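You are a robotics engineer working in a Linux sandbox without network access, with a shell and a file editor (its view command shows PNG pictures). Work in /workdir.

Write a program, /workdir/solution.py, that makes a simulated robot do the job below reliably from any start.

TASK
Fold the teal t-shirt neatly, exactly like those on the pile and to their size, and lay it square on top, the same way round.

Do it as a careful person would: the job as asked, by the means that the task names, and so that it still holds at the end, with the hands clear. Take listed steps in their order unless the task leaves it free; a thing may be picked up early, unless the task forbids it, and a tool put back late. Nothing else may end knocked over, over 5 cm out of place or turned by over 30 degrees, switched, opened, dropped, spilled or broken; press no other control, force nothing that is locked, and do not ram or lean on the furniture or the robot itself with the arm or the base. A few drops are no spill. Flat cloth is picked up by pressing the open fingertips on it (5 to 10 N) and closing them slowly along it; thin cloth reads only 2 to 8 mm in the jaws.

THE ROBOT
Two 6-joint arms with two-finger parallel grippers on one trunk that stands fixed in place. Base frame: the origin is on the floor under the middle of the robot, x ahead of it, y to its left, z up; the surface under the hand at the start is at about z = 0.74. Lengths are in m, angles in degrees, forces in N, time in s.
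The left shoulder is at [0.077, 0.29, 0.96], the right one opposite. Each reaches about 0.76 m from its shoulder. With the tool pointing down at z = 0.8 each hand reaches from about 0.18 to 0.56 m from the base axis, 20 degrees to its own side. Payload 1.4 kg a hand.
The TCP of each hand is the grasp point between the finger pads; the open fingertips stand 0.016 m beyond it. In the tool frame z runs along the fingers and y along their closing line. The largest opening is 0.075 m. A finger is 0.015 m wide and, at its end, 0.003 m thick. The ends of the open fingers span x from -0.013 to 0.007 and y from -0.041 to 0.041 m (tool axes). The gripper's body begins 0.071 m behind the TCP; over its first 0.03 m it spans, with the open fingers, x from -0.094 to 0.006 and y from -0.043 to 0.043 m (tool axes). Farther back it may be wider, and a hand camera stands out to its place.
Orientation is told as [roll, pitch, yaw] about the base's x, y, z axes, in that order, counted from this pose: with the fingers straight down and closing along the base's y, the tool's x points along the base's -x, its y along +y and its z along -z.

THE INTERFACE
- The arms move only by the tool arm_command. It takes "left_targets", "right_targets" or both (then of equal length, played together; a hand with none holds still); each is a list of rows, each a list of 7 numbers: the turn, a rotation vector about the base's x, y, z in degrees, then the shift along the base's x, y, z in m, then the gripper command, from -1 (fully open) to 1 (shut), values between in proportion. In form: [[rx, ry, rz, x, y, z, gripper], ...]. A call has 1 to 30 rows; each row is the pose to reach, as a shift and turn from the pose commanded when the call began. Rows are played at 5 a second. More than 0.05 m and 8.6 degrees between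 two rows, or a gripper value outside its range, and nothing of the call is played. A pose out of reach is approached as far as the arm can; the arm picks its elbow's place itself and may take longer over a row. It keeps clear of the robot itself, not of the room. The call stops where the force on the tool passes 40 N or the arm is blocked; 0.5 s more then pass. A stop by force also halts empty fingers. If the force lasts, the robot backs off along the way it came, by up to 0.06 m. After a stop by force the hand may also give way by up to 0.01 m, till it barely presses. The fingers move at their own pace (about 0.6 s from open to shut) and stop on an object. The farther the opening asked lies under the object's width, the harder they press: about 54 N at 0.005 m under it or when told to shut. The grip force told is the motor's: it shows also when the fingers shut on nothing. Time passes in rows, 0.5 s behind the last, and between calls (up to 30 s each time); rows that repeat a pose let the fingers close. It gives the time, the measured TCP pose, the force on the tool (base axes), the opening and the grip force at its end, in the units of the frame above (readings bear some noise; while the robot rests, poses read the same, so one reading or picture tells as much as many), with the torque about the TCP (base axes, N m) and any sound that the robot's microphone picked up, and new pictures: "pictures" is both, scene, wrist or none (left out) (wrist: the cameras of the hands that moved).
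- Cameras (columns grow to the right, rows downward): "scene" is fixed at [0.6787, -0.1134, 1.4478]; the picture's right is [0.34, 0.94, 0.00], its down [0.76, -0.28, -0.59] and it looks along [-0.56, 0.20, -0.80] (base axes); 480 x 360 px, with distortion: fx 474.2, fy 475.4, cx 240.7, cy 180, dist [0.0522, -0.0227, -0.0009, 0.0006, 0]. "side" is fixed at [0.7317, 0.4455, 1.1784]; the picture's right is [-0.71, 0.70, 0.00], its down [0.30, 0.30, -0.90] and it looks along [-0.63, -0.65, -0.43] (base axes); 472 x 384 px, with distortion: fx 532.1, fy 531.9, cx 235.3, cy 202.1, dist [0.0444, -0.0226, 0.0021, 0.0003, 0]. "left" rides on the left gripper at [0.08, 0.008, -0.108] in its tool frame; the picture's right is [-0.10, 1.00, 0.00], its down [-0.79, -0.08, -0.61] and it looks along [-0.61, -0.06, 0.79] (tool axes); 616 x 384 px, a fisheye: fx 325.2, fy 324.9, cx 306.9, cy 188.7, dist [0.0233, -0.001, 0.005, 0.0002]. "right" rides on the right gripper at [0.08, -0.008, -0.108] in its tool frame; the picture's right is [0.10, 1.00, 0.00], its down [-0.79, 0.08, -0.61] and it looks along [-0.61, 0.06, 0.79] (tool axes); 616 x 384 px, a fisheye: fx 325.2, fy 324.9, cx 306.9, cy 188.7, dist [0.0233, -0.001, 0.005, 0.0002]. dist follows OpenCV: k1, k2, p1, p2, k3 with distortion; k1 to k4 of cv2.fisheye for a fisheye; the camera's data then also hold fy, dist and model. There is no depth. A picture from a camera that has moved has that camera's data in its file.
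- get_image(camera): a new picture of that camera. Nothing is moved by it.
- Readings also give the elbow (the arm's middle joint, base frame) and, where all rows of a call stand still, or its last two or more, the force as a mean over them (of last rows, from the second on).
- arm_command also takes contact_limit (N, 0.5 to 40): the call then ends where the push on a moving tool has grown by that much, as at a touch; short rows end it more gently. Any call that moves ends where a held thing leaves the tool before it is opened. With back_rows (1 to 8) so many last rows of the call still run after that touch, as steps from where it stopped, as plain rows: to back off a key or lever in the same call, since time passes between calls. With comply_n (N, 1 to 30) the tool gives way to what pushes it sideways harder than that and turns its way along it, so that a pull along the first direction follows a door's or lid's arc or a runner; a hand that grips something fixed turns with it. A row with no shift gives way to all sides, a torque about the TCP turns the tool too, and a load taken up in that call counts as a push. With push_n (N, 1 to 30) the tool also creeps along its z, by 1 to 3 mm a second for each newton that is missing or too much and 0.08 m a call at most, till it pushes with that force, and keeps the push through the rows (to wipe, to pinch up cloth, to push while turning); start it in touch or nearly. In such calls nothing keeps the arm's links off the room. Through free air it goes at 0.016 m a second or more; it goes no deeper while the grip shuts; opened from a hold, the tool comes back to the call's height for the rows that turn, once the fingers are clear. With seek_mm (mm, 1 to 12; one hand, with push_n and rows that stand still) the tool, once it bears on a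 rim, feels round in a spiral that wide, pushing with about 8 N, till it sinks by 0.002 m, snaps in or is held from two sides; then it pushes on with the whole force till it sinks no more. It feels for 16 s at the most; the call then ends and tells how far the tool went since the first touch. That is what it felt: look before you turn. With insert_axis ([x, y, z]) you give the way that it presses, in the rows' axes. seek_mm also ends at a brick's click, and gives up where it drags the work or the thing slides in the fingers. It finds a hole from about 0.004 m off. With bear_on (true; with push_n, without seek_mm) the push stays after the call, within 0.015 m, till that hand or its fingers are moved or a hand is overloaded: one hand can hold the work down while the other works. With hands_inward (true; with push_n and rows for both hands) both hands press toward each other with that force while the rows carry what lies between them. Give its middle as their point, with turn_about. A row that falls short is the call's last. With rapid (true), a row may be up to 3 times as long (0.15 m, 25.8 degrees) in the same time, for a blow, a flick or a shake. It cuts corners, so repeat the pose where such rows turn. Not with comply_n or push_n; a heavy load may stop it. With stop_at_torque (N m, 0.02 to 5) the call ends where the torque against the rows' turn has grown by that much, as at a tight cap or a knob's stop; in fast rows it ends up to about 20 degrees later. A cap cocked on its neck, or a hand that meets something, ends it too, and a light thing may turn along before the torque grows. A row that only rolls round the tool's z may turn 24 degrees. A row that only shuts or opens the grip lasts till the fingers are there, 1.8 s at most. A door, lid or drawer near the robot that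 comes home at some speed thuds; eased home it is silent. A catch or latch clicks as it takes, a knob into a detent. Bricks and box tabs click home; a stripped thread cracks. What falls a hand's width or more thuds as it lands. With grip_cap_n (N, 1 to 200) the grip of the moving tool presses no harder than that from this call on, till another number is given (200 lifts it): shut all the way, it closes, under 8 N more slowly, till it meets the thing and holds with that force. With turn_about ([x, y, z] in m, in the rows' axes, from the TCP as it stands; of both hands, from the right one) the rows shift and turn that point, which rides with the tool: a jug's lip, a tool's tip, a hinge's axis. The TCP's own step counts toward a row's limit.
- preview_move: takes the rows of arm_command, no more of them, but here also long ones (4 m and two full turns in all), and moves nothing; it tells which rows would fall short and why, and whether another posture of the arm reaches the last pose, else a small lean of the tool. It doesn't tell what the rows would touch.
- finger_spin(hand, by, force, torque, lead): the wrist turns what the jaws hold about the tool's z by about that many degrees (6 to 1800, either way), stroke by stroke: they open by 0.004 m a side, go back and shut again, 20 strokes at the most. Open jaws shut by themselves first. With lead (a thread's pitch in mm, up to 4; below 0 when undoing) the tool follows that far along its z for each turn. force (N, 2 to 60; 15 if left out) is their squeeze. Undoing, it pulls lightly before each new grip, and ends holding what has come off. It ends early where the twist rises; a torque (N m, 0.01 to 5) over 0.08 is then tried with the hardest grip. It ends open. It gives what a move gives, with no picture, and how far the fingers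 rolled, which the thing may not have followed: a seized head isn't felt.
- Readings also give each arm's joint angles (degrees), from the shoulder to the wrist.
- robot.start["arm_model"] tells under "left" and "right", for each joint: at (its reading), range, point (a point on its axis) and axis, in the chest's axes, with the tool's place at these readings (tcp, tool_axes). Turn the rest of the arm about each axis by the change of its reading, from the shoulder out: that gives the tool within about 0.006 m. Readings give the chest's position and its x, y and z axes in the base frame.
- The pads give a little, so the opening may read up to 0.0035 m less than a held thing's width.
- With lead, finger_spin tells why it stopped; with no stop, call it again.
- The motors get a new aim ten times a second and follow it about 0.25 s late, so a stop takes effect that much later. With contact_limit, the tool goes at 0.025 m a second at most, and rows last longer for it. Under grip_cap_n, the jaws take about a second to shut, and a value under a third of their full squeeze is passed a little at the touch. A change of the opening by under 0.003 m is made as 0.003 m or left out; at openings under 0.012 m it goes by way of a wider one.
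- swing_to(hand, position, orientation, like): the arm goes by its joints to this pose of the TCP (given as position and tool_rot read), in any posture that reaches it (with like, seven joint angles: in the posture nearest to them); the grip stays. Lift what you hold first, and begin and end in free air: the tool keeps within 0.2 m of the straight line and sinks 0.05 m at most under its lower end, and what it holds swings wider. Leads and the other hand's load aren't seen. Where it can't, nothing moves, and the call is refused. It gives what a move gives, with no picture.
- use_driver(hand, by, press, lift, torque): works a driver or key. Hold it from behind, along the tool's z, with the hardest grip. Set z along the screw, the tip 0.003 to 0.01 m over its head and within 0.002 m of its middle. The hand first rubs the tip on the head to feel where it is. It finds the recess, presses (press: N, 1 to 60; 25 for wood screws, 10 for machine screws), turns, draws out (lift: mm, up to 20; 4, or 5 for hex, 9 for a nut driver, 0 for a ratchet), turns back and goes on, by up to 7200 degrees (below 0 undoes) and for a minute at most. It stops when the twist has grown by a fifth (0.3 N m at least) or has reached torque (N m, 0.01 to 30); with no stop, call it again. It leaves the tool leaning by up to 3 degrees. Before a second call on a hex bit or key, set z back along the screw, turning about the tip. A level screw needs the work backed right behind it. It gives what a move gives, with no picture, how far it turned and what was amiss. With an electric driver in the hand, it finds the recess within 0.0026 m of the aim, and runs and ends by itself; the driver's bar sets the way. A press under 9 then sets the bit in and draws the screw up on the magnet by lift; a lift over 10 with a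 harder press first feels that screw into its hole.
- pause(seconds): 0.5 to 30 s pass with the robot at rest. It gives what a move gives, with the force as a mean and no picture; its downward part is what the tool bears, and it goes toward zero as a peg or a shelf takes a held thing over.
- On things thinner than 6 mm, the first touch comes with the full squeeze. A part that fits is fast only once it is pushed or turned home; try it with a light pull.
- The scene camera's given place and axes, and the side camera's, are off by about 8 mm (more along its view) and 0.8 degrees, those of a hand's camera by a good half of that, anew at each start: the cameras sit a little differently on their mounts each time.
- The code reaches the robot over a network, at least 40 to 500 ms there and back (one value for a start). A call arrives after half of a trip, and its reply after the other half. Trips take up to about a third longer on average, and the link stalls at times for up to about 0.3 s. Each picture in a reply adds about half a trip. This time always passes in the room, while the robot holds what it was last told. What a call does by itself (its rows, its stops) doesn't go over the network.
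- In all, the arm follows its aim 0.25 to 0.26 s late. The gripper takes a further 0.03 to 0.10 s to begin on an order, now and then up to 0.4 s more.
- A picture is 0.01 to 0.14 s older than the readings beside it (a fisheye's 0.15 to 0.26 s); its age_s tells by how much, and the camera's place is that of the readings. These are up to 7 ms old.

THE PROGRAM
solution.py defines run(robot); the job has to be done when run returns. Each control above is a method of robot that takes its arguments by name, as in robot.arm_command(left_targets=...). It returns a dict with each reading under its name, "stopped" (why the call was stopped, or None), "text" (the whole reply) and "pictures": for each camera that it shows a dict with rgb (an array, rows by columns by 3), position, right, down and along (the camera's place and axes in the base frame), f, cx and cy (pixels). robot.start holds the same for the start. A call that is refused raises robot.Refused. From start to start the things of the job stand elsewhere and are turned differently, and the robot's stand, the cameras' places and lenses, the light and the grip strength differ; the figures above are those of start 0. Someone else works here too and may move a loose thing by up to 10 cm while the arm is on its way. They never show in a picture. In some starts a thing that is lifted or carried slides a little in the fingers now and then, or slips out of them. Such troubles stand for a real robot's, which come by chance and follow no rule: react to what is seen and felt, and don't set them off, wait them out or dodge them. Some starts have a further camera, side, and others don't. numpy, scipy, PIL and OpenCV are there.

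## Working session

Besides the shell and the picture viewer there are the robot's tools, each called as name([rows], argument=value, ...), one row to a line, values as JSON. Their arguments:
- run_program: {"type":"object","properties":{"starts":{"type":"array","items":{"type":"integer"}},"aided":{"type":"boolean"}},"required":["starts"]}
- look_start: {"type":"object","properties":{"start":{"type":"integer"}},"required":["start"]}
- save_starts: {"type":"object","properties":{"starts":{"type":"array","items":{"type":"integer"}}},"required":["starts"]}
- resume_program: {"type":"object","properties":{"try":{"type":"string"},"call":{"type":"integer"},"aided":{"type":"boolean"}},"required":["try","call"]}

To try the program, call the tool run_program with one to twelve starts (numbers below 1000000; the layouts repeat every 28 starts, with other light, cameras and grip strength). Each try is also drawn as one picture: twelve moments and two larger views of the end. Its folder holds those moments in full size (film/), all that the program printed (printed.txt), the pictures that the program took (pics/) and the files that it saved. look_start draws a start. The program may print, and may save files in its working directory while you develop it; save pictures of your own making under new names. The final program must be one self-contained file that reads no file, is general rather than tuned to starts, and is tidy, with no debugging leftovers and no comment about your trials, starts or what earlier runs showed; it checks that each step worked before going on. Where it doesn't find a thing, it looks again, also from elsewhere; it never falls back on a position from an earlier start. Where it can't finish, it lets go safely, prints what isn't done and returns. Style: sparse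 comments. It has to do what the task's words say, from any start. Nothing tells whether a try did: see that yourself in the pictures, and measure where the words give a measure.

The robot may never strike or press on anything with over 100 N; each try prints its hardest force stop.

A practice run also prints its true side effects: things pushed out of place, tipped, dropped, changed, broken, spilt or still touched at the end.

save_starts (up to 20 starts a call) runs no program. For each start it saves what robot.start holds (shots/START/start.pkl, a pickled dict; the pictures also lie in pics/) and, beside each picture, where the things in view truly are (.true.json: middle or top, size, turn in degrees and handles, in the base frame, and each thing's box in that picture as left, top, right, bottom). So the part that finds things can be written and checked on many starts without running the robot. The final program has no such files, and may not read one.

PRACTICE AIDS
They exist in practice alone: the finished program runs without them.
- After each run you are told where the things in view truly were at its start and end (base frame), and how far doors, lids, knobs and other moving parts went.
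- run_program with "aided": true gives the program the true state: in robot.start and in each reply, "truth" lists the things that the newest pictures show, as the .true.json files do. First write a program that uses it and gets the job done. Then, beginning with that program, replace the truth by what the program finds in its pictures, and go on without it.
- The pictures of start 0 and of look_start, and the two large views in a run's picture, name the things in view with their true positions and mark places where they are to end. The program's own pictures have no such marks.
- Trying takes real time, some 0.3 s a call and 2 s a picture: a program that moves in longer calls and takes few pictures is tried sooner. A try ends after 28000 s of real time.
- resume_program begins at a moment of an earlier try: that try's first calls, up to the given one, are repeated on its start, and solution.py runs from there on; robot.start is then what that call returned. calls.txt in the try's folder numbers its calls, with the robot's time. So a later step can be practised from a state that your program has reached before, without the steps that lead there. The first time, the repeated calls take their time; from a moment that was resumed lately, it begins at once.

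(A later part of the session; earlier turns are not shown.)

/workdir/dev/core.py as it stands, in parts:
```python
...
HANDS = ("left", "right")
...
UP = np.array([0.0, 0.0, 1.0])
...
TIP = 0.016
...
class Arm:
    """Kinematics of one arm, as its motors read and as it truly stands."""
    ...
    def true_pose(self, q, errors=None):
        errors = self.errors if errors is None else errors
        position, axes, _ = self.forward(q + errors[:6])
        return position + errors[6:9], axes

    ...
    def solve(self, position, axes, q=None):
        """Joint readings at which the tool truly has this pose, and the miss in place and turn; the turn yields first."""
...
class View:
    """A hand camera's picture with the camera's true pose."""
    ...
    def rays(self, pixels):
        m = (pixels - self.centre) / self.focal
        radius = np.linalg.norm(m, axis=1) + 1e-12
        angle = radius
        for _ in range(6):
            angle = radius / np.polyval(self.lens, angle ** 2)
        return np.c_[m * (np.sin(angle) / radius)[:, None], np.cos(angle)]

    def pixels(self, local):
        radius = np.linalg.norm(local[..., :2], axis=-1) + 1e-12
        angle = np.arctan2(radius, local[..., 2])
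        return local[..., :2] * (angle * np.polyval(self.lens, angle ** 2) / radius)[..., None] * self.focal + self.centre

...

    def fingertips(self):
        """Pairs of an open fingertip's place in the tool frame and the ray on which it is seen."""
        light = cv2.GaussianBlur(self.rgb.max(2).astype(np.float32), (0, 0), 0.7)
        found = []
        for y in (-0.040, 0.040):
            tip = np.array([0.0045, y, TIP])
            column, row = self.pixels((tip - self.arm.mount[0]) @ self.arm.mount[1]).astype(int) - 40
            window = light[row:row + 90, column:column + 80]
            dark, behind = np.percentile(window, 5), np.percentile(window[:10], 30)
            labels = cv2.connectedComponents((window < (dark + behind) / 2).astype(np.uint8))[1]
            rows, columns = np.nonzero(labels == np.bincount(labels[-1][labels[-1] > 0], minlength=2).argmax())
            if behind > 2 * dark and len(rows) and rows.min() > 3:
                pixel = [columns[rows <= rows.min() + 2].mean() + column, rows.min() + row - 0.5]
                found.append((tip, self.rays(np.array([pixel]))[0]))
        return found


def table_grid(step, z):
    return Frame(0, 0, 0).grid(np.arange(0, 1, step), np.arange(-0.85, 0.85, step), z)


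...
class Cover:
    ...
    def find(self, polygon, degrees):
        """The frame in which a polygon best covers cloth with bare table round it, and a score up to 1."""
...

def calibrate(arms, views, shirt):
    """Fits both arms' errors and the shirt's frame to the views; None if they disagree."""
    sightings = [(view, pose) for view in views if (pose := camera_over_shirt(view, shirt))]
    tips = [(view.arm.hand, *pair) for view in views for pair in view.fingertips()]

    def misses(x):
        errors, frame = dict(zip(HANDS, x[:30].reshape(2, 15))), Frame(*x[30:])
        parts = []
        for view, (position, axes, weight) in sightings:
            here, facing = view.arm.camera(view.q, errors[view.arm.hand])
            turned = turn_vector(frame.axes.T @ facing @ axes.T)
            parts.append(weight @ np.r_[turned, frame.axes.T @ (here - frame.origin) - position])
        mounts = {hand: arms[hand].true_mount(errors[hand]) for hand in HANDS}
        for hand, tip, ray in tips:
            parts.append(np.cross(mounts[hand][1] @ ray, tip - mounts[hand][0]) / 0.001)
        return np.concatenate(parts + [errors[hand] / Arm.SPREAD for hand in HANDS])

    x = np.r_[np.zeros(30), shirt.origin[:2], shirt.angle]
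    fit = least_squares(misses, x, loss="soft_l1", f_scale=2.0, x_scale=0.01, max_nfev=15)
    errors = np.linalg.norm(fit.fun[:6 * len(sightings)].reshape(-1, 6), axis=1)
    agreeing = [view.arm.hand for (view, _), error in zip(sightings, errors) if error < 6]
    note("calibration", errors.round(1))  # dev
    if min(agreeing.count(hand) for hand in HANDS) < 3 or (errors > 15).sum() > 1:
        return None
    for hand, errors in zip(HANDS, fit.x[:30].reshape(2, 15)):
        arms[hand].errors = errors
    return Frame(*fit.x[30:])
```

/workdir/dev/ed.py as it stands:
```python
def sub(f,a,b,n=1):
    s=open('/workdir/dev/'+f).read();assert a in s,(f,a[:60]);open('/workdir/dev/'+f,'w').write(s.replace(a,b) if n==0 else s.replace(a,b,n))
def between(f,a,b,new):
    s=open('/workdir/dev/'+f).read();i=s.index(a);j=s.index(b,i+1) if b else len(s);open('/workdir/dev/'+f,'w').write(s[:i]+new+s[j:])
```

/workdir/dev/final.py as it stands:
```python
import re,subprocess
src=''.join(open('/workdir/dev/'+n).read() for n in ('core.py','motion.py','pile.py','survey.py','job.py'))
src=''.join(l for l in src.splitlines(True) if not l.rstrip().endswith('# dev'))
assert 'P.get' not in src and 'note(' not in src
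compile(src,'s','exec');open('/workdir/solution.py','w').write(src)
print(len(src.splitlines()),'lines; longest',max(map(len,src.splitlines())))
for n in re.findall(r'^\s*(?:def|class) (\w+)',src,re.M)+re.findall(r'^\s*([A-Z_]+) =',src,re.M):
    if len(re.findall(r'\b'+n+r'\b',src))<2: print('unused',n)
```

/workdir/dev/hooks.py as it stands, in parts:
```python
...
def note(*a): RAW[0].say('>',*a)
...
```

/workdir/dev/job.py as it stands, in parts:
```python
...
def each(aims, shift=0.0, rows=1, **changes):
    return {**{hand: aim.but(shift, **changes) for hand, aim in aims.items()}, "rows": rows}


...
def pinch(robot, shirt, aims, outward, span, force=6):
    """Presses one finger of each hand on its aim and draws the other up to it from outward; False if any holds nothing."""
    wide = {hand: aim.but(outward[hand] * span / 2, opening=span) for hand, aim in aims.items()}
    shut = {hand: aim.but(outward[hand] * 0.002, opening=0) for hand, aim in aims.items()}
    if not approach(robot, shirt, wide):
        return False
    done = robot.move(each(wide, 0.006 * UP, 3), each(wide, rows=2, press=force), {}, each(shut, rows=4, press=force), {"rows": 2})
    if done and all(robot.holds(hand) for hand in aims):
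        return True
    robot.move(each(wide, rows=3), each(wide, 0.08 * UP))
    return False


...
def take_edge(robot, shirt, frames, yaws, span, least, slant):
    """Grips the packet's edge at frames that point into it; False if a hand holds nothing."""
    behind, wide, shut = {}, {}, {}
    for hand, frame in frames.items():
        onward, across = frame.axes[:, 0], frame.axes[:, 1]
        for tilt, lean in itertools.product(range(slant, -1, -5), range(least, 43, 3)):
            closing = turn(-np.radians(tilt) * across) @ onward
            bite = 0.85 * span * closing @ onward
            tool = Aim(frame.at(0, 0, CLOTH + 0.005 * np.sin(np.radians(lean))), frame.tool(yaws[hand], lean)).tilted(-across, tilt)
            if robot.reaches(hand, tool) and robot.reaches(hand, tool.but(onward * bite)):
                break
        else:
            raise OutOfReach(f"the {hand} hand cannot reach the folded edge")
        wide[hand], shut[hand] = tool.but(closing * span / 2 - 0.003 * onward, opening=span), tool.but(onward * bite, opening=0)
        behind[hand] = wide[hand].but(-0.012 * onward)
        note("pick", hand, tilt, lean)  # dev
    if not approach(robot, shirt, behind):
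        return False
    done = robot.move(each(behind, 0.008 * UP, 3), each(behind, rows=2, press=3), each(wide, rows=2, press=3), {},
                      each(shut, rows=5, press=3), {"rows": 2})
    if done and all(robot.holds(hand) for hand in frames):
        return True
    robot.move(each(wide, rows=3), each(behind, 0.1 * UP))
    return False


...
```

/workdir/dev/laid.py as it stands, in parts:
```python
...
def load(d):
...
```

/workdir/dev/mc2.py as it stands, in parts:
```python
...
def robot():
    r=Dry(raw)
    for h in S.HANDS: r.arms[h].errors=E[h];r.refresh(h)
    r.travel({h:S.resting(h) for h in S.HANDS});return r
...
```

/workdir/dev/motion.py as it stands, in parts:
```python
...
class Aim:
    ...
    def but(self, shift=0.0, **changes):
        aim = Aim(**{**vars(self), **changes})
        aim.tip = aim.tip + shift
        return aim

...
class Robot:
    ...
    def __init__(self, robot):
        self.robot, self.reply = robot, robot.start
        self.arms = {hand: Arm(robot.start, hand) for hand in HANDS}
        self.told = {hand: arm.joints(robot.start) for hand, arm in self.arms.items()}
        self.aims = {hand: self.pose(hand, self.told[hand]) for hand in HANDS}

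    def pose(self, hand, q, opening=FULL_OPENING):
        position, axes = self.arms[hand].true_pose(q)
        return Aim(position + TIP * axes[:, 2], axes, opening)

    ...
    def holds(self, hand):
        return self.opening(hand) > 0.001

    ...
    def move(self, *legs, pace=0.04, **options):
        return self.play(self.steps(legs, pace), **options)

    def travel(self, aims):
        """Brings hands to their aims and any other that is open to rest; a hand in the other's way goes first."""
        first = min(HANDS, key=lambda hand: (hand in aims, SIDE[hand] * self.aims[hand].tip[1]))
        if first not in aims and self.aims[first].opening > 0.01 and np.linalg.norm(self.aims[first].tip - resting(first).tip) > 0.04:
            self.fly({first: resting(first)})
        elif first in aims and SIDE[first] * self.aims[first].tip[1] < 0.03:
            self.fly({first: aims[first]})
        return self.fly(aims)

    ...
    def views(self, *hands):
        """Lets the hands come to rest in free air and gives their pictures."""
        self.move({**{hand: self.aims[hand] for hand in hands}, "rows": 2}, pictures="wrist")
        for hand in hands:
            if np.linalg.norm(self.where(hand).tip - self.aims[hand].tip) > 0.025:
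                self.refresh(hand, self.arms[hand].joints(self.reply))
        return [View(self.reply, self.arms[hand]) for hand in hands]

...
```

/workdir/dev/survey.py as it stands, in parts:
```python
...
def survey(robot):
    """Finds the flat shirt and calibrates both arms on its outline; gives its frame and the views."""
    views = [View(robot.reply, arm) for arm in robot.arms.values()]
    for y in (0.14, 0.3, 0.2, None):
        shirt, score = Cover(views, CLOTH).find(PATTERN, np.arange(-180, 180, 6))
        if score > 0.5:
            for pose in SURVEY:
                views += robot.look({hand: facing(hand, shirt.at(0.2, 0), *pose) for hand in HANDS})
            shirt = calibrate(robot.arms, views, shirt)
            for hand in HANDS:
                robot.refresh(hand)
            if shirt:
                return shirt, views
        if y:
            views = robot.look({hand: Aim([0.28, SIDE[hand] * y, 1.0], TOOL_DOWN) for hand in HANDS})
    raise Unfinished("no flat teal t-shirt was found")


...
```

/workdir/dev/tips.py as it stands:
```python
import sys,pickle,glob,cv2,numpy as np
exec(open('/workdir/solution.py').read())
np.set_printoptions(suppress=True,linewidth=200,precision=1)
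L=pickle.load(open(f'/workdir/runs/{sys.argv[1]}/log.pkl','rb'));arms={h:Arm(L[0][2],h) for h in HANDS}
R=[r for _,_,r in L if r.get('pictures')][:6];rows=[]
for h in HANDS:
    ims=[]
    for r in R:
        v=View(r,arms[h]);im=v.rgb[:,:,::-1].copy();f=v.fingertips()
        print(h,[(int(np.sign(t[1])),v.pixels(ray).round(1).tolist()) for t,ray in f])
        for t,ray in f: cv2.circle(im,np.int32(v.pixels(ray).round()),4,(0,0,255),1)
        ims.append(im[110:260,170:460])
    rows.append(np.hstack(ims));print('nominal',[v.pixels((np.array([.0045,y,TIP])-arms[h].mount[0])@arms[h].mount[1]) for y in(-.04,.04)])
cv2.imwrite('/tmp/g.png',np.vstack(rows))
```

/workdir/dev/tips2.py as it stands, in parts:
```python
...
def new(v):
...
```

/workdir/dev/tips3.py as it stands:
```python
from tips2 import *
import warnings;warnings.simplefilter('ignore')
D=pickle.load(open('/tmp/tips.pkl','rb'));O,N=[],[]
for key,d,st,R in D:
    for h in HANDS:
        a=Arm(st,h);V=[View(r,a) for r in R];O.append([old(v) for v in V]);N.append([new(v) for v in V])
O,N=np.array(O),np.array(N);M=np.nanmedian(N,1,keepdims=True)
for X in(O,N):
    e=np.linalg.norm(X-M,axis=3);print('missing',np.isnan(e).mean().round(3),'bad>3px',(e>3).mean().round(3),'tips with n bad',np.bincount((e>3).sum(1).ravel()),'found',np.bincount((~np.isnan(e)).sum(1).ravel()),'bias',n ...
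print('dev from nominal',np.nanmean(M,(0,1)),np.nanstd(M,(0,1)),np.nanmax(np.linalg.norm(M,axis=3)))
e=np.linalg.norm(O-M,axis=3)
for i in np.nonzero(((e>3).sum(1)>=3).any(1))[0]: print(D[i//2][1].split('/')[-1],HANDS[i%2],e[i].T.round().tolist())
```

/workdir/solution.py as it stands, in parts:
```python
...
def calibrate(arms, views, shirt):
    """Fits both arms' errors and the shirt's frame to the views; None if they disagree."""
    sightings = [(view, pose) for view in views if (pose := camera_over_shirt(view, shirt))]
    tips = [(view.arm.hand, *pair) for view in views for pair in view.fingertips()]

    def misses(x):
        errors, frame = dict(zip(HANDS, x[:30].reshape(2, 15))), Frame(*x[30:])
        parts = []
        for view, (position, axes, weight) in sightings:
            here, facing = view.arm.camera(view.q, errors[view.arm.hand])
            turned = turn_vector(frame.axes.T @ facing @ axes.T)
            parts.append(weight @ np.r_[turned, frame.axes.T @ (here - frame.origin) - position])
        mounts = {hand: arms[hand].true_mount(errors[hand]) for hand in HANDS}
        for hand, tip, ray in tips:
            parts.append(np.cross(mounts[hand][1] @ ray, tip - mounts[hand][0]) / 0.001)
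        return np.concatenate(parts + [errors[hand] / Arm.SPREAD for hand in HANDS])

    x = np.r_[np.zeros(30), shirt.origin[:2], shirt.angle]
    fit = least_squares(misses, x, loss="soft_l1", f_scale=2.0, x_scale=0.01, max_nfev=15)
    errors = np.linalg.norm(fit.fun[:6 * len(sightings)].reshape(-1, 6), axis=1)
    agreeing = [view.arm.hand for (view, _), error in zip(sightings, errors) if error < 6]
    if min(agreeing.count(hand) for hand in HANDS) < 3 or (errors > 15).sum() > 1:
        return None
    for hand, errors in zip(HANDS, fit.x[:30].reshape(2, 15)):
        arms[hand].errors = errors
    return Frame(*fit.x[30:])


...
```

```bash
cd /workdir/dev; ls /tmp/tips.pkl; python3 tips.py 064_start2079; python3 tips3.py
```

```text
/tmp/tips.pkl
left [(-1, [224.0, 161.5]), (1, [377.3, 146.5])]
left [(-1, [224.0, 161.5]), (1, [385.7, 147.5])]
left [(-1, [224.0, 161.5]), (1, [385.5, 146.5])]
left [(-1, [224.2, 161.5]), (1, [385.5, 147.5])]
left [(-1, [224.1, 161.5]), (1, [385.5, 147.5])]
left [(-1, [224.0, 161.5]), (1, [385.5, 147.5])]
nominal [array([221.4, 159.7]), array([396.8, 145.5])]
right [(-1, [222.0, 152.5]), (1, [396.8, 167.5])]
right [(-1, [254.3, 122.5]), (1, [394.6, 165.5])]
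right [(-1, [254.3, 136.5]), (1, [396.8, 167.5])]
right [(1, [396.8, 167.5])]
right [(-1, [252.2, 137.5]), (1, [396.9, 167.5])]
right [(-1, [248.9, 144.5]), (1, [396.8, 167.5])]
nominal [array([216.5, 146.2]), array([391.7, 161.2])]
missing 0.046 bad>3px 0.079 tips with n bad [104  36   6   4   0   0   2] found [  0   0   0   1   2  35 114] bias [-0.  0.]
missing 0.06 bad>3px 0.045 tips with n bad [125  22   2   1   0   0   2] found [ 0  0  0  0  2 51 99] bias [0. 0.]
dev from nominal [[-0.1 -0.8]
 [-1.3 -0.5]] [[8.  6.9]
 [7.7 6.7]] 36.813808501607895
035_start12 left [[0.0, 0.0, 0.0, 0.0, 1.0, 39.0], [23.0, 26.0, 22.0, 22.0, 23.0, 22.0]]
035_start14 left [[0.0, 0.0, 0.0, 0.0, 38.0, 31.0], [1.0, 54.0, 52.0, 1.0, 50.0, 1.0]]
035_start27 left [[0.0, 1.0, 0.0, 0.0, 1.0, 26.0], [6.0, 44.0, 6.0, 32.0, 47.0, 20.0]]
037_start10 right [[9.0, 1.0, 55.0, 29.0, 0.0, 1.0], [0.0, 0.0, 0.0, 0.0, 35.0, 41.0]]
038_start15 right [[39.0, 41.0, 0.0, 0.0, 0.0, 5.0], [0.0, 0.0, 0.0, 0.0, 46.0, 0.0]]
064_start2079 right [[34.0, 15.0, 2.0, nan, 0.0, 8.0], [0.0, 3.0, 0.0, 0.0, 0.0, 0.0]]
```

View /tmp/g.png

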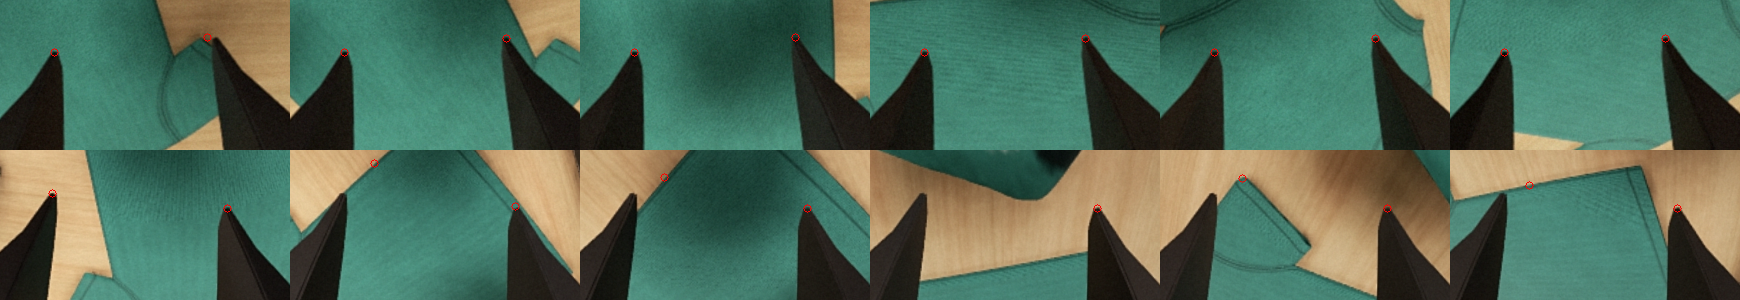

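```bash
cd /workdir/dev; cat > tips4.py <<'E'
from tips2 import *
import warnings;warnings.simplefilter('ignore')
def joint(V,draw=None):
    v=V[0];light = cv2.GaussianBlur(np.max([w.rgb.max(2) for w in V],0).astype(np.float32), (0, 0), 0.7);out=[]
    for y in (-0.040, 0.040):
        tip = np.array([0.0045, y, TIP]);nom=v.pixels((tip - v.arm.mount[0]) @ v.arm.mount[1])
        column, row = nom.astype(int) - 40
        window = light[row:row + 90, column:column + 80]
        dark, behind = np.percentile(window, 5), np.percentile(window[:15], 10)
        labels = cv2.connectedComponents((window < (dark + min(behind,W*dark)) / 2).astype(np.uint8))[1]
        rows, columns = np.nonzero(labels == np.bincount(labels[-1][labels[-1] > 0], minlength=2).argmax())
        p=np.array([columns[rows <= rows.min() + 2].mean() + column, rows.min() + row - 0.5]) if behind > 2 * dark and len(rows) and rows.min() > 3 else np.array([np.nan]*2)
        out.append(p-nom)
        if draw is not None:
            im=cv2.cvtColor(np.uint8(window),cv2.COLOR_GRAY2BGR)
            if not np.isnan(p[0]): cv2.circle(im,np.int32((p-[column,row]).round()),3,(0,0,255),1)
            draw.append(im);S.append((dark,behind,np.percentile(window[labels==labels[rows[0],columns[0]]],95) if len(rows) else 0))
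    return out
D=pickle.load(open('/tmp/tips.pkl','rb'));O,N,J=[],[],[];ims=[];S=[];W=float(sys.argv[1])
for key,d,st,R in D:
    for h in HANDS:
        a=Arm(st,h);V=[View(r,a) for r in R];N.append([new(v) for v in V]);J.append(joint(V,ims))
N,J=np.array(N),np.array(J);M=np.nanmedian(N,1)
e=np.linalg.norm(J-M,axis=2);print('missing',np.isnan(e).sum(),'diff>2',(e>2).sum(),np.sort(e.ravel())[-8:],'bias',np.nanmedian(J-M,(0,1)),np.nanmean((J-M)[e<3],0), 'max from nominal',np.nanmax(np.linalg.norm(J,axis=2)))
print(np.percentile(S,[0,5,50,95,100],axis=0))
cv2.imwrite('/tmp/g.png',np.vstack([np.hstack(ims[i:i+19]) for i in range(0,152,19)]))
E
python3 tips4.py 99
```

```text
missing 0 diff>2 4 [ 1.   1.1  1.1  1.3  2.   6.  22.7 33.8] bias [0. 0.] [-0.  -0.1] max from nominal 20.44449743448975
[[ 24.4 104.2  44.9]
 [ 28.1 118.6  54.1]
 [ 40.9 183.4  78.7]
 [ 59.8 229.4 111.6]
 [ 90.1 255.  131.8]]
```

View /tmp/g.png

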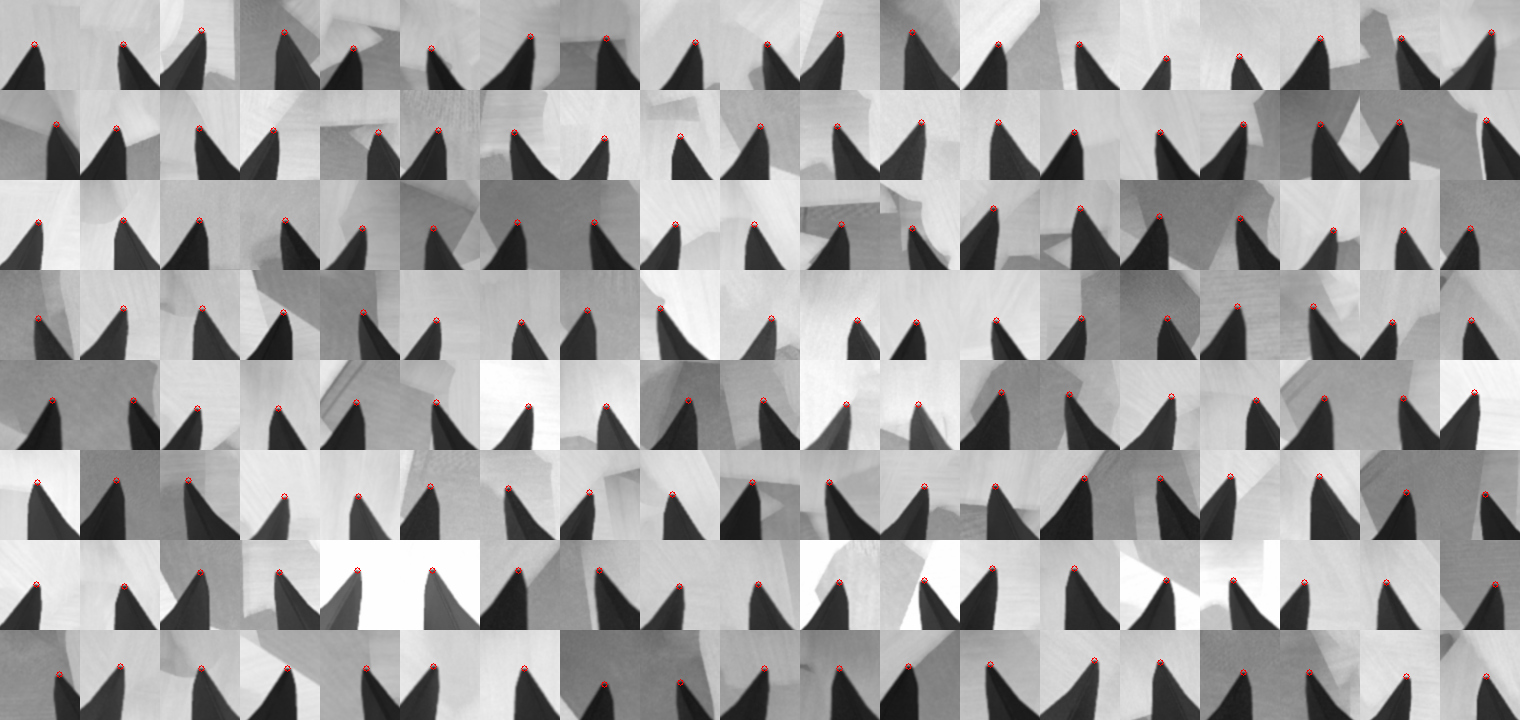

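```bash
cd /workdir/dev; python3 tips4.py 4; cat ed.py; cat hooks.py | head -60; cat devlog.py | head -50
```

```text
missing 0 diff>2 3 [ 1.1  1.1  1.1  1.1  1.4  7.  22.5 33.8] bias [0. 0.] [-0.   0.1] max from nominal 20.431049673728115
[[ 24.4 104.2  39.6]
 [ 28.1 118.6  49. ]
 [ 40.9 183.4  70.7]
 [ 59.8 229.4 106.4]
 [ 90.1 255.  131.6]]
def sub(f,a,b,n=1):
    s=open('/workdir/dev/'+f).read();assert a in s,(f,a[:60]);open('/workdir/dev/'+f,'w').write(s.replace(a,b) if n==0 else s.replace(a,b,n))
def between(f,a,b,new):
    s=open('/workdir/dev/'+f).read();i=s.index(a);j=s.index(b,i+1) if b else len(s);open('/workdir/dev/'+f,'w').write(s[:i]+new+s[j:])

P={};RAW=[];SHOTS={}
def note(*a): RAW[0].say('>',*a)
def rect(view,frame,z,u0,u1,half,res=0.00125,lines=()):
    g=frame.grid(np.arange(u1,u0,-res),np.arange(half,-half,-res),z);im=view.sample(view.rgb,g).astype(np.uint8)[:,:,::-1].copy()
    for l in lines: cv2.polylines(im,[np.int32(np.c_[half-l[:,1],u1-l[:,0]]/res)],True,(0,0,255),1)
    return im
def picture(views,shirt,frame):
    st=shirt.stage if shirt else 'none';f=shirt.frame if shirt else frame;z=shirt.level+0.004*(1+2*(st=='packet')) if shirt else CLOTH;L=[shirt.shape] if shirt else []
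    u0,half={'packet':(0.16,0.14),'strip':(-0.04,0.14)}.get(st,(-0.04,0.3));res=0.001 if st=='packet' else 0.0016
    a,b=(rect(v,f,z,u0,0.47,half,res,L) for v in views);k=a.shape[1]//2;im=np.hstack([a[:,:k],b[:,k:]]) if st!='packet' else a
    if st=='packet': st=('up' if shirt.face_up(views) else 'packet')
    SHOTS[st+('+' if st in SHOTS else '')]=im;t=RAW[0].truth()
    if t and st in('strip','packet','up'): note('TRUE',st,t['top_z'],(f.local(np.array(t['own_corners']+[t['neck']]))*1e3).round().astype(int).tolist())
def eye(robot,h,p,target,lean):
    p=np.array(p);return robot.near(h,Aim(p,turn(np.arctan2(*(target-p)[1::-1])*UP)@orientation(0,-lean,0)))
def snapu(robot,h,name):
    r=robot.robot.get_image(camera=h);SHOTS[name]=r['pictures'][h]['rgb'][::-1,::-1,::-1][60:,128:488].copy()
def spy(robot,hand,frame,name):
    if not P.get('spy'): return True
    r=robot.robot.get_image(camera=hand);t=RAW[0].truth();w=robot.where(hand);L=lambda p:(frame.local(np.array(p))*1e3).round().astype(int).tolist()
    c=frame.local(np.array(t['corners']))*1e3;z=np.array(t['corners'])[:,2];o=np.argsort(c[:,0]-(1e4*z if name=='hang' else 0));a,b=(c[k][np.argsort(c[k][:,1])] for k in(o[:2],o[2:]))
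    note('SPY',name,'tip',L(w.tip),'w',round(robot.opening(hand)*1e3,1),'c',L(t['centre']),'neck',L(t['neck']),'fold',a.mean(0).round(),'sh',b.mean(0).round(),'rot',[int(np.degrees(np.arctan2(k[0,0]-k[1,0],k[1,1]-k[0,1])).round()) for k in(a,b)],'wid',[int(k[1,1]-k[0,1]) for k in(a,b)])
    return True
def ending(robot,pile,views):
    h=side_of(pile.middle)
    B=[box(*pile.size)];SHOTS['end']=np.hstack([rect(v,pile.frame,pile.top+0.02,-0.05,0.26,0.14,0.001,B) for v in views[:P.get('nv',1)]])
    m=pile.middle;robot.fly({h:robot.near(h,Aim([0.3,-0.5,1.05],TOOL_DOWN))})
    robot.fly({'left':eye(robot,'left',[m[0]+0.02,max(m[1]+0.24,-0.17),0.87],m,42)});snapu(robot,'left','side')
    t=RAW[0].truth()
    if t:
        p=max([t for _,_,r in RAW[0].log for t in r.get('truth') or [] if t['name'].startswith('folded')][::-1],key=lambda t:t['centre'][2])
        f=Frame(*p['centre'][:2],np.radians(p['yaw']+90));L=lambda k:(f.local(np.array(t[k]))*1e3).round().astype(int).tolist()
        note('PILEF',pile.frame.origin[:2].tolist(),pile.frame.angle,pile.size.tolist(),pile.top);note('PILE err',(f.local(pile.middle)*1e3).round(),np.degrees(wrap(pile.frame.angle-f.angle)).round(1),(pile.size*1e3).round(),round(pile.top,3))
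        note('TRUE end top',t['top_z'],'c',L('centre'),'neck',L('neck'),'cor',L('corners'),'own',L('own_corners'),t['lies_open'],'moved',(f.local(np.array(max([t for t in RAW[0].start['truth']+RAW[0].log[17][2].get('truth',[]) if t['name'].startswith('folded')],key=lambda t:t['centre'][2])['centre']))*-1e3).round())
def state(robot,pile,name):
    v=views_over(robot,pile.middle+0.02*UP);t=RAW[0].truth();L=lambda k:(pile.frame.local(np.array(t[k]))*1e3).round().astype(int).tolist()
    SHOTS[name]=rect(v[1],pile.frame,pile.top+0.02,-0.05,0.26,0.14,0.001,[box(*pile.size)]);c=np.array(L('corners'));o=np.argsort(c[:,0])
    note('STATE',name,'top',round(t['top_z']*1e3-802),'mid z',round(t['centre'][2]*1e3-802),L('centre'),L('neck'),'w',[int(abs(c[k[0],1]-c[k[1],1])) for k in(o[:2],o[2:])],'len',int(c[o[2:],0].mean()-c[o[:2],0].mean()),t['lies_open'])
    robot.travel({'right':robot.near('right',Aim(pile.frame.at(.1,0,pile.top+.1),pile.frame.tool(0,0)))})
def looked(robot,pile,views,frame,like,top):
    t=RAW[0].truth();k='look%d'%sum(n.startswith('look') for n in SHOTS);SHOTS[k]=rect(views[0],pile.frame,pile.top+0.02,-0.05,0.26,0.14,0.001,[box(*pile.size)])
    p=max([t for _,_,r in RAW[0].log for t in r.get('truth') or [] if t['name'].startswith('folded')][::-1],key=lambda t:t['centre'][2])
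    f=Frame(*p['centre'][:2],np.radians(p['yaw']+90));L=lambda k:(f.local(np.array(t[k]))*1e3).round().astype(int);q=L('corners');o=np.argsort(q[:,0])
    note('LOOK %.2f'%like,'print',round(pile.frame.local(frame.at(pile.size[0],0))[1]*1e3),'c',L('centre'),'neck',L('neck'),'sh',np.sort(q[o[2:],1]),'fold',np.sort(q[o[:2],1]),'hem',L('own_corners')[:2,1],'top',t['top_z'])
def sheet():
    ims=[SHOTS[k] for k in P.get('show') or ('strip','packet','packet+','up','up+','ready','end','side') if k in SHOTS]
    if ims: cv2.imwrite('sheet.png',np.hstack([cv2.resize(i,(int(i.shape[1]*260/i.shape[0]),260),interpolation=cv2.INTER_AREA) for i in ims]))
def experiment(raw):
    RAW.append(raw);P.update(VARIANTS.get(None,{}));P.update(VARIANTS.get(number(raw),{}))
    robot=Robot(raw)
    try: fold_and_stack(robot)
    finally: sheet();_pickle.dump([(h,a.errors) for h,a in robot.arms.items()],open('errors.pkl','wb'))


import time as _time, pickle as _pickle
class Logged:
    def __init__(s,robot):
        s.r=robot;s.start=robot.start;s.Refused=robot.Refused;s.log=[('start',{},robot.start)];s.f=open('trace.txt','w');s.n=0
    def say(s,*a): print(*a,file=s.f,flush=True)
    def __getattr__(s,name):
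        def call(**kw):
            t=_time.time();r=getattr(s.r,name)(**kw);s.n+=1;s.log.append((name,kw,r))
            line='#%d %s t=%s wall %.0f %s'%(s.n,name,r.get('t'),_time.time()-t,r.get('stopped') or '')
            for h in HANDS:
                if h+'_targets' in kw and name=='arm_command':
                    line+=' | %s n%d %s F%s w%.1f g%.0f'%(h[0],len(kw[h+'_targets']),np.round(r[h+'_position'],3).tolist(),np.round(r[h+'_contact_force']).astype(int).tolist(),r[h+'_gripper_width']*1e3,r[h+'_grip_force'])
            for l in r['text'].split('\n'):
                k=l.split(':')[0]
                if not any(k.endswith(x) for x in ('position','tool_rot','force','torque','width','angles','elbow','axes','z of')) and k!='t': line+='\n      ! '+l[:250]
            s.say(line);return r
        return call
    def truth(s):
        for _,_,r in s.log[::-1]:
            for t in r.get('truth') or []:
                if t['name']=='teal t-shirt': return t
    def save(s): _pickle.dump(s.log,open('log.pkl','wb'))
def layout(robot):
    c=[t for t in robot.start['truth'] if t['name']=='teal t-shirt'][0]['centre'][:2]
    L=[[0.448,0.027],[0.503,0.077],[0.555,0.153],[0.432,0.071],[0.507,0.106],[0.485,0.113],[0.513,-0.094],[0.464,0.094],[0.537,0.097],[0.464,0.131],[0.484,0.074],[0.457,0.138],[0.48,-0.055],[0.474,0.005],[0.477,-0.042],[0.476,0.078],[0.574,0.123],[0.448,0.002],[0.487,0.001],[0.486,-0.007],[0.458,0.11],[0.516,0.046],[0.519,0.052],[0.537,0.06],[0.49,0.125],[0.423,-0.094],[0.44,0.122],[0.494,-0.035]]
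    return int(np.linalg.norm(np.array(L)-c,axis=1).argmin())

def topview(views,frame,name,z=CLOTH,lines=(),half=0.28,top=0.5,low=-0.06):
    u,v=np.meshgrid(np.arange(top,low,-0.001),np.arange(half,-half,-0.001),indexing='ij')
    P=np.dstack([frame.world(np.dstack([u,v])),np.full_like(u,z)]);ims=[]
    for w in views:
        im=w.sample(w.rgb,P).astype(np.uint8)[:,:,::-1].copy()
        for l in lines: cv2.polylines(im,[np.int32(np.c_[(half-np.array(l)[:,1])*1000,(top-np.array(l)[:,0])*1000])],True,(0,0,255),1)
        ims.append(im)
    cv2.imwrite(name+'.png',np.hstack(ims))
def tr(raw,frame,tag=''):
    t=raw.truth()
    if t: raw.say('TRUTH',tag,{k:((frame.local(np.array(v))*1000).round().astype(int).tolist() if k in('own_corners','neck') else v) for k,v in t.items() if k not in('name','corners','box')})
def run(raw):
    raw=Logged(raw);np.set_printoptions(suppress=True,linewidth=200,precision=4)
    try: experiment(raw)
    except Exception:
        import traceback;raw.say(traceback.format_exc());print(traceback.format_exc().strip().split("\n")[-1][-100:])
    finally: raw.save()
```

```bash
cd /workdir/dev; mkdir -p old/v062; cp core.py motion.py pile.py survey.py job.py old/v062/; python3 - <<'E'
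from ed import *
between('core.py','\n    def fingertips(self):','\n\ndef table_grid','')
sub('core.py','''def calibrate(arms, views, shirt):''','''def fingertips(views):
    """Pairs of an open fingertip's place in the tool frame and the ray on which one camera's views show it."""
    view, found = views[0], []
    brightest = np.max([v.rgb.max(2) for v in views], 0)  # only the fingers are dark in every view
    light = cv2.GaussianBlur(brightest.astype(np.float32), (0, 0), 0.7)
    for y in (-0.040, 0.040):
        tip = np.array([0.0045, y, TIP])
        column, row = view.pixels((tip - view.arm.mount[0]) @ view.arm.mount[1]).astype(int) - 40
        window = light[row:row + 90, column:column + 80]
        dark, behind = np.percentile(window, 5), np.percentile(window[:15], 10)
        labels = cv2.connectedComponents((window < (dark + min(behind, 4 * dark)) / 2).astype(np.uint8))[1]
        rows, columns = np.nonzero(labels == np.bincount(labels[-1][labels[-1] > 0], minlength=2).argmax())
        if behind > 2 * dark and len(rows) and rows.min() > 3:
            pixel = [columns[rows <= rows.min() + 2].mean() + column, rows.min() + row - 0.5]
            found.append((tip, view.rays(np.array([pixel]))[0]))
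    return found


def calibrate(arms, views, shirt):''')
sub('core.py','''    tips = [(view.arm.hand, *pair) for view in views for pair in view.fingertips()]''','''    tips = [(hand, *pair) for hand in HANDS for pair in fingertips([v for v in views if v.arm.hand == hand])]''')
sub('core.py','tip - mounts[hand][0]) / 0.001)','tip - mounts[hand][0]) / 0.0004)')
sub('motion.py','''        self.aims = {hand: self.pose(hand, self.told[hand]) for hand in HANDS}
''','''        self.aims = {hand: self.pose(hand, self.told[hand]) for hand in HANDS}
        self.firmer = dict.fromkeys(HANDS, 0.0)
''')
sub('motion.py','''    def travel(self, aims):''','''    def grasp(self, force, descent, *legs):
        """Comes down and plays the legs pressing; False if a hand ends empty, which then presses harder next time."""
        hands = [hand for hand in HANDS if hand in descent]
        legs = [{**leg, **{hand: leg[hand].but(press=force + self.firmer[hand]) for hand in hands if hand in leg}} for leg in legs]
        done = self.move(descent, *legs, {"rows": 2})
        empty = [hand for hand in hands if not self.holds(hand)]
        for hand in empty:
            self.firmer[hand] = min(self.firmer[hand] + 2.5, 7.5)
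            note("EMPTY", hand)  # dev
        return done and not empty

    def travel(self, aims):''')
sub('job.py','''    done = robot.move(each(wide, 0.006 * UP, 3), each(wide, rows=2, press=force), {}, each(shut, rows=4, press=force), {"rows": 2})
    if done and all(robot.holds(hand) for hand in aims):
''','''    if robot.grasp(force, each(wide, 0.006 * UP, 3), each(wide, rows=2), {}, each(shut, rows=4)):
''')
sub('job.py','''    done = robot.move(each(behind, 0.008 * UP, 3), each(behind, rows=2, press=3), each(wide, rows=2, press=3), {},
                      each(shut, rows=5, press=3), {"rows": 2})
    if done and all(robot.holds(hand) for hand in frames):
''','''    if robot.grasp(3, each(behind, 0.008 * UP, 3), each(behind, rows=2), each(wide, rows=2), {}, each(shut, rows=5)):
''')
E
sed -n '/def rim_pixels/,/def covered/p' core.py | tail -14; python3 final.py
cat > cmp.py <<'E'
import sys,pickle,numpy as np
np.set_printoptions(suppress=True,linewidth=200,precision=1)
A,B={},{}
exec(open('old/final_062.py').read(),A);exec(open('/workdir/solution.py').read(),B)
D=pickle.load(open('/tmp/tips.pkl','rb'))
for key,d,st,R in D:
    out=[]
    for M in (A,B):
        arms={h:M['Arm'](st,h) for h in M['HANDS']};V=[M['View'](r,a) for r in R for a in arms.values()]
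        f,s=M['Cover'](V[:2],M['CLOTH']).find(M['PATTERN'],np.arange(-180,180,6))
        ok=M['calibrate'](arms,V,f);out.append((ok,arms))
    line=[]
    for h,s in (('left',1),('right',-1)):
        a,b=out[0][1][h],out[1][1][h];q=b.solve(np.array([.32,s*.07,.76]),M['orientation'](0,-33,-90*s))[0]
        line.append((a.true_pose(q)[0]-b.true_pose(q)[0])*1e3)
    print(d.split('/')[-1],bool(out[0][0]),bool(out[1][0]),*line)
E
python3 cmp.py
```

```text
            return cv2.remap(image.astype(np.float32), lines[..., 0], lines[..., 1], cv2.INTER_LINEAR)

        good = (across(self.wood)[:, -4:].min(1) > 0.5) & (across(self.teal)[:, 0] > 0.5)
        red = across(cv2.GaussianBlur(self.rgb[..., 0].astype(np.float32), (0, 0), 0.6))
        low, high = red[:, :3].mean(1, keepdims=True), red[:, -4:].mean(1, keepdims=True)
        edge = steps[-1] + 0.25 - 0.5 * np.clip((red - low) / np.maximum(high - low, 10), 0, 1).sum(1)
        return (points + edge[:, None] * outward)[good]


def table_grid(step, z):
    return Frame(0, 0, 0).grid(np.arange(0, 1, step), np.arange(-0.85, 0.85, step), z)


def covered(grid, polygon, margin=0.0):
1263 lines; longest 146
unused run
035_start12 True True [-0.2 -0.3 -3.1] [ 0.1 -0.  -0.1]
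035_start13 True True [ 0.   0.8 -0.5] [-0.7 -0.7  1.3]
035_start14 True True [-0.8 -0.  -3.2] [ 0.6 -0.5 -0.1]
035_start16 True True [-1.1  1.  -0.4] [ 1.3  0.2 -0.5]
035_start18 True True [-0.2  0.  -0.4] [-0.   0.  -0.4]
035_start19 True True [0.3 0.5 0.3] [ 0.1 -0.6  0.9]
035_start20 True True [0.2 0.2 0. ] [-0.5 -0.3  0.5]
035_start24 True True [-0.1 -0.   0.1] [-0.2 -0.1  0.1]
035_start25 True True [-0.1  0.2  0. ] [-0.  -0.4  0.3]
035_start26 True True [-0.1 -0.2 -0.2] [ 0.3  0.1 -0.6]
035_start27 True True [-1.5  0.7  0.9] [ 0.6 -1.9  0.5]
035_start5 True True [-0.5  0.   0.3] [-0.1 -0.  -0.2]
037_start0 True True [-0.2  0.2 -0.1] [-0.3 -0.1  0.1]
037_start10 True True [ 0.3  1.7 -0.1] [-1.3 -1.1  2.6]
037_start11 True True [7.9 2.4 0.2] [-6.4  2.9  0.7]
037_start2 True True [-0.   7.6 -3. ] [-0.4 12.  -2. ]
037_start3 True True [-8.3  4.6  2.8] [20.7 -1.9 -0. ]
037_start6 True True [ 0.3  3.5 -0. ] [-8.6  4.7 -0.1]
037_start7 True True [ 0.9 -0.1 -0.3] [0.6 0.1 0.1]
038_start15 True True [0.3 0.8 0.1] [-0.7 -0.4  0.1]
038_start21 True True [-7.9 -4.6  2.5] [-3.1 -8.8  0.3]
038_start22 True True [ 0.1  1.4 -0.4] [-1.7  0.4  0.8]
038_start23 True True [5.2 2.1 0.3] [1.7 1.2 0.7]
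038_start4 True True [-0.1  0.  -0.1] [-0.1 -0.   0.1]
038_start9 True True [-5.9 -7.5 -1.1] [-7.  -7.6  0.8]
041_start1 True True [0.4 0.2 1.5] [ 6.1 -0.4 -0.2]
041_start17 True True [-0.5  0.1  0.2] [ 0.3 -0.2 -0.3]
041_start8 True True [ 1.   1.1 -1.6] [ 7.8  0.6 -1.4]
053_start2020 True True [-0.1  0.4 -0. ] [-0.3 -0.3  0.6]
053_start2021 False False [0. 0. 0.] [0. 0. 0.]
053_start2032 True True [ 1.6  3.7 -1.2] [-0.6  3.   1.3]
053_start2039 True True [ 3.6  2.7 -0.3] [ 0.3  2.  -0.1]
054_start2018 True True [ 0.1 -0.2 -0.7] [ 0.1  0.  -0.1]
054_start2027 True True [-4.6  0.2  0.1] [ 4.1  0.2 -0.9]
054_start30 True True [ 2.5 -9.2  2.3] [ -1.3 -13.8   2.5]
054_start39 True True [ 0.1 -0.9  0.2] [-0.2 -1.  -0.7]
054_start44 False False [0. 0. 0.] [0. 0. 0.]
064_start2079 True True [-1.  -3.4 -0.7] [ -0.9   2.6 -14.6]
```

```bash
cd /workdir/dev; cat > cmp2.py <<'E'
import sys,pickle,time,numpy as np
np.set_printoptions(suppress=True,linewidth=200,precision=1)
S=[open('old/final_062.py').read(),open('/workdir/solution.py').read()];S.append(S[1].replace('max_nfev=15)','max_nfev=200)'))
Ms=[]
for s in S:
    M={};exec(s.replace("    errors = np.linalg.norm(fit.fun[:6","    globals()['FIT']=fit\n    errors = np.linalg.norm(fit.fun[:6"),M);Ms.append(M)
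D=pickle.load(open('/tmp/tips.pkl','rb'))
def one(k):
    key,d,st,R=D[k];out=[]
    for M in Ms:
        arms={h:M['Arm'](st,h) for h in M['HANDS']};V=[M['View'](r,a) for r in R for a in arms.values()]
        f,s=M['Cover'](V[:2],M['CLOTH']).find(M['PATTERN'],np.arange(-180,180,6));t=time.process_time()
        ok=M['calibrate'](arms,V,f);out.append((ok,arms,M['FIT'],time.process_time()-t))
    line=[]
    for j in (0,1):
      for h,s in (('left',1),('right',-1)):
        a,b=out[j][1][h],out[2][1][h];q=b.solve(np.array([.35,s*.07,.76]),M['orientation'](0,0,0))[0]
        line.append((a.true_pose(q)[0]-b.true_pose(q)[0])*1e3)
    return ' '.join(map(str,[d.split('/')[-1],[bool(o[0]) for o in out],[int(o[2].cost) for o in out],out[2][2].nfev,'%.1fs'%out[2][3],*line]))
from multiprocessing import Pool
print('\n'.join(Pool(4).map(one,range(len(D)))))
E
OMP_NUM_THREADS=1 python3 cmp2.py; nproc
```

```text
035_start12 [True, True, True] [255, 61, 61] 13 0.8s [ 0.2 -0.7 -3.1] [ 0.2  0.1 -0.1] [0. 0. 0.] [0. 0. 0.]
035_start13 [True, True, True] [130, 63, 63] 15 0.9s [-0.   0.8 -0.5] [-0.2 -0.3  1.6] [0. 0. 0.] [0. 0. 0.]
035_start14 [True, True, True] [395, 67, 67] 15 0.9s [-0.5 -0.3 -3.2] [ 0.7 -0.4 -0.1] [0. 0. 0.] [0. 0. 0.]
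035_start16 [True, True, True] [79, 56, 23] 21 1.2s [ 0.4 -8.5  0.7] [ 3.4 -6.4 -0.4] [ 1.3 -9.2  0.4] [ 2.5 -6.2  1. ]
035_start18 [True, True, True] [110, 51, 51] 15 1.0s [-0.1 -0.1 -0.4] [ 0.1  0.2 -0.3] [0. 0. 0.] [0. 0. 0.]
035_start19 [True, True, True] [151, 57, 57] 16 1.0s [-0.   0.7  0.2] [ 0.4 -0.4  1. ] [-0. -0.  0.] [-0. -0.  0.]
035_start20 [True, True, True] [81, 41, 41] 14 0.7s [0.2 0.2 0. ] [-0.5 -0.3  0.4] [0. 0. 0.] [0. 0. 0.]
035_start24 [True, True, True] [37, 37, 37] 17 1.0s [0.  0.1 0.1] [-0.  -0.   0.1] [ 0.1  0.1 -0. ] [0.2 0.  0. ]
035_start25 [True, True, True] [67, 62, 62] 13 0.8s [-0.1  0.2  0. ] [ 0.  -0.4  0.3] [0. 0. 0.] [0. 0. 0.]
035_start26 [True, True, True] [94, 85, 85] 13 0.8s [-0.  -0.3 -0.1] [ 0.3  0.  -0.6] [0. 0. 0.] [0. 0. 0.]
035_start27 [True, True, True] [236, 54, 54] 18 1.2s [-1.   0.1  0.7] [ 0.8 -1.8  0.3] [-0. -0. -0.] [-0. -0.  0.]
035_start5 [True, True, True] [58, 41, 41] 13 0.8s [-0.3 -0.1  0.3] [ 0.   0.1 -0.1] [0. 0. 0.] [0. 0. 0.]
037_start0 [True, True, True] [193, 72, 72] 15 1.0s [ 0.1 -0.1 -0.1] [-0.2  0.   0.1] [0. 0. 0.] [0. 0. 0.]
037_start10 [True, True, True] [235, 48, 48] 15 0.9s [ 0.3  1.7 -0. ] [-1.  -0.7  2.9] [0. 0. 0.] [0. 0. 0.]
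037_start11 [True, True, True] [82, 45, 45] 16 0.9s [6.9 2.2 0.2] [-3.8  5.1  0.3] [0. 0. 0.] [-0. -0.  0.]
037_start2 [True, True, True] [209, 78, 78] 16 0.9s [-1.3  8.7  0.3] [-1.8 11.1 -2. ] [ 0.  0. -0.] [ 0.  0. -0.]
037_start3 [True, True, True] [215, 179, 73] 24 1.5s [1.2 3.2 0.4] [1.3 2.7 0.3] [ 4.4  2.8 -1.7] [-17.2   6.3   0.8]
037_start6 [True, True, True] [164, 94, 37] 22 1.3s [ 5.8 -2.9 -1.6] [ 8.5 -3.4  0.2] [ 6.8 -8.1 -3.2] [17.3 -7.3 -0.5]
037_start7 [True, True, True] [53, 52, 52] 18 1.0s [ 0.2  0.1 -0.3] [-0.  -0.   0.1] [-0.6 -0.   0. ] [-0.6 -0.  -0. ]
038_start15 [True, True, True] [185, 43, 43] 16 1.0s [0.3 0.8 0.1] [-0.3 -0.1  0.1] [-0. -0.  0.] [0. 0. 0.]
038_start21 [True, True, True] [130, 60, 43] 21 1.2s [ 0.1  0.1 -0.3] [ 0.  0. -0.] [7.  5.7 0.7] [ 2.7  8.9 -0.8]
038_start22 [True, True, True] [167, 29, 29] 18 0.9s [ 0.4  0.6 -0.4] [-0.6  0.3  0.9] [ 0.5 -1.1  0.1] [ 0.8 -0.5  0.2]
038_start23 [True, True, True] [43, 46, 43] 19 1.3s [-0.  -0.1  0.3] [-0.1 -0.1  0.1] [-5.1 -2.   0.1] [-2.3 -1.3  0.2]
038_start4 [True, True, True] [29, 28, 28] 16 1.0s [-0.1 -0.  -0.1] [-0.   0.   0.1] [-0. -0.  0.] [-0. -0.  0.]
038_start9 [True, True, True] [114, 75, 67] 20 1.0s [0.2 0.5 0. ] [-0.4  0.1  1.1] [ 6.1  8.2 -0.8] [ 6.9  8.2 -0.7]
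041_start1 [True, True, True] [44, 56, 44] 21 1.1s [ 0.  -0.1  0. ] [ 0.  -0.1 -0.2] [-0.6 -0.5  0.5] [-4.5  2.5 -0.3]
041_start17 [True, True, True] [240, 119, 119] 14 0.8s [-0.4 -0.  -0. ] [ 0.5 -0.1 -0.3] [0. 0. 0.] [0. 0. 0.]
041_start8 [True, True, True] [146, 113, 97] 19 1.1s [-0.7 -1.6  0.4] [-0.4 -1.2 -0.6] [-2.1 -3.   1. ] [-6.3  0.2  2. ]
053_start2020 [True, True, True] [69, 34, 34] 18 1.1s [-0.1  0.4 -0. ] [-0.1 -0.1  0.6] [-0.  0. -0.] [-0.  0. -0.]
053_start2021 [False, False, False] [215, 215, 215] 17 1.1s [0. 0. 0.] [0. 0. 0.] [0. 0. 0.] [0. 0. 0.]
053_start2032 [True, True, True] [20, 24, 20] 19 1.1s [ 0.2 -1.8 -0. ] [ 0.1 -2.3 -0. ] [-1.1 -6.1  0.6] [ 0.4 -5.6 -0.6]
053_start2039 [True, True, True] [60, 60, 59] 19 1.1s [-0.1 -0.  -0.1] [-0.   0.2 -0.4] [-3.5 -2.8  0.1] [-0.8 -2.   0.3]
054_start2018 [True, True, True] [79, 26, 26] 16 1.0s [ 0.2 -0.3 -0.7] [ 0.1 -0.  -0.1] [ 0. -0. -0.] [-0. -0.  0.]
054_start2027 [True, True, True] [72, 80, 72] 20 1.1s [-0.1  0.5 -0. ] [ 0.2  0.5 -0.1] [ 4.1 -0.3 -0. ] [-2.1  2.   0.7]
054_start30 [True, True, True] [98, 92, 33] 21 1.1s [ 0.3 -0.2 -0.5] [-0.  -0.  -0.1] [-3.3  9.9  2.1] [-1.5 12.  -3.5]
054_start39 [True, True, True] [129, 54, 54] 16 1.0s [ 0.1 -1.   0.2] [-0.1 -1.  -0.6] [-0. -0. -0.] [-0. -0.  0.]
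054_start44 [False, False, False] [153, 140, 116] 22 0.5s [0. 0. 0.] [0. 0. 0.] [0. 0. 0.] [0. 0. 0.]
064_start2079 [True, True, True] [180, 53, 53] 16 1.0s [-0.9 -3.3 -0.7] [  2.4   5.5 -14.1] [ 0. -0. -0.] [-0.  0. -0.]
2
```

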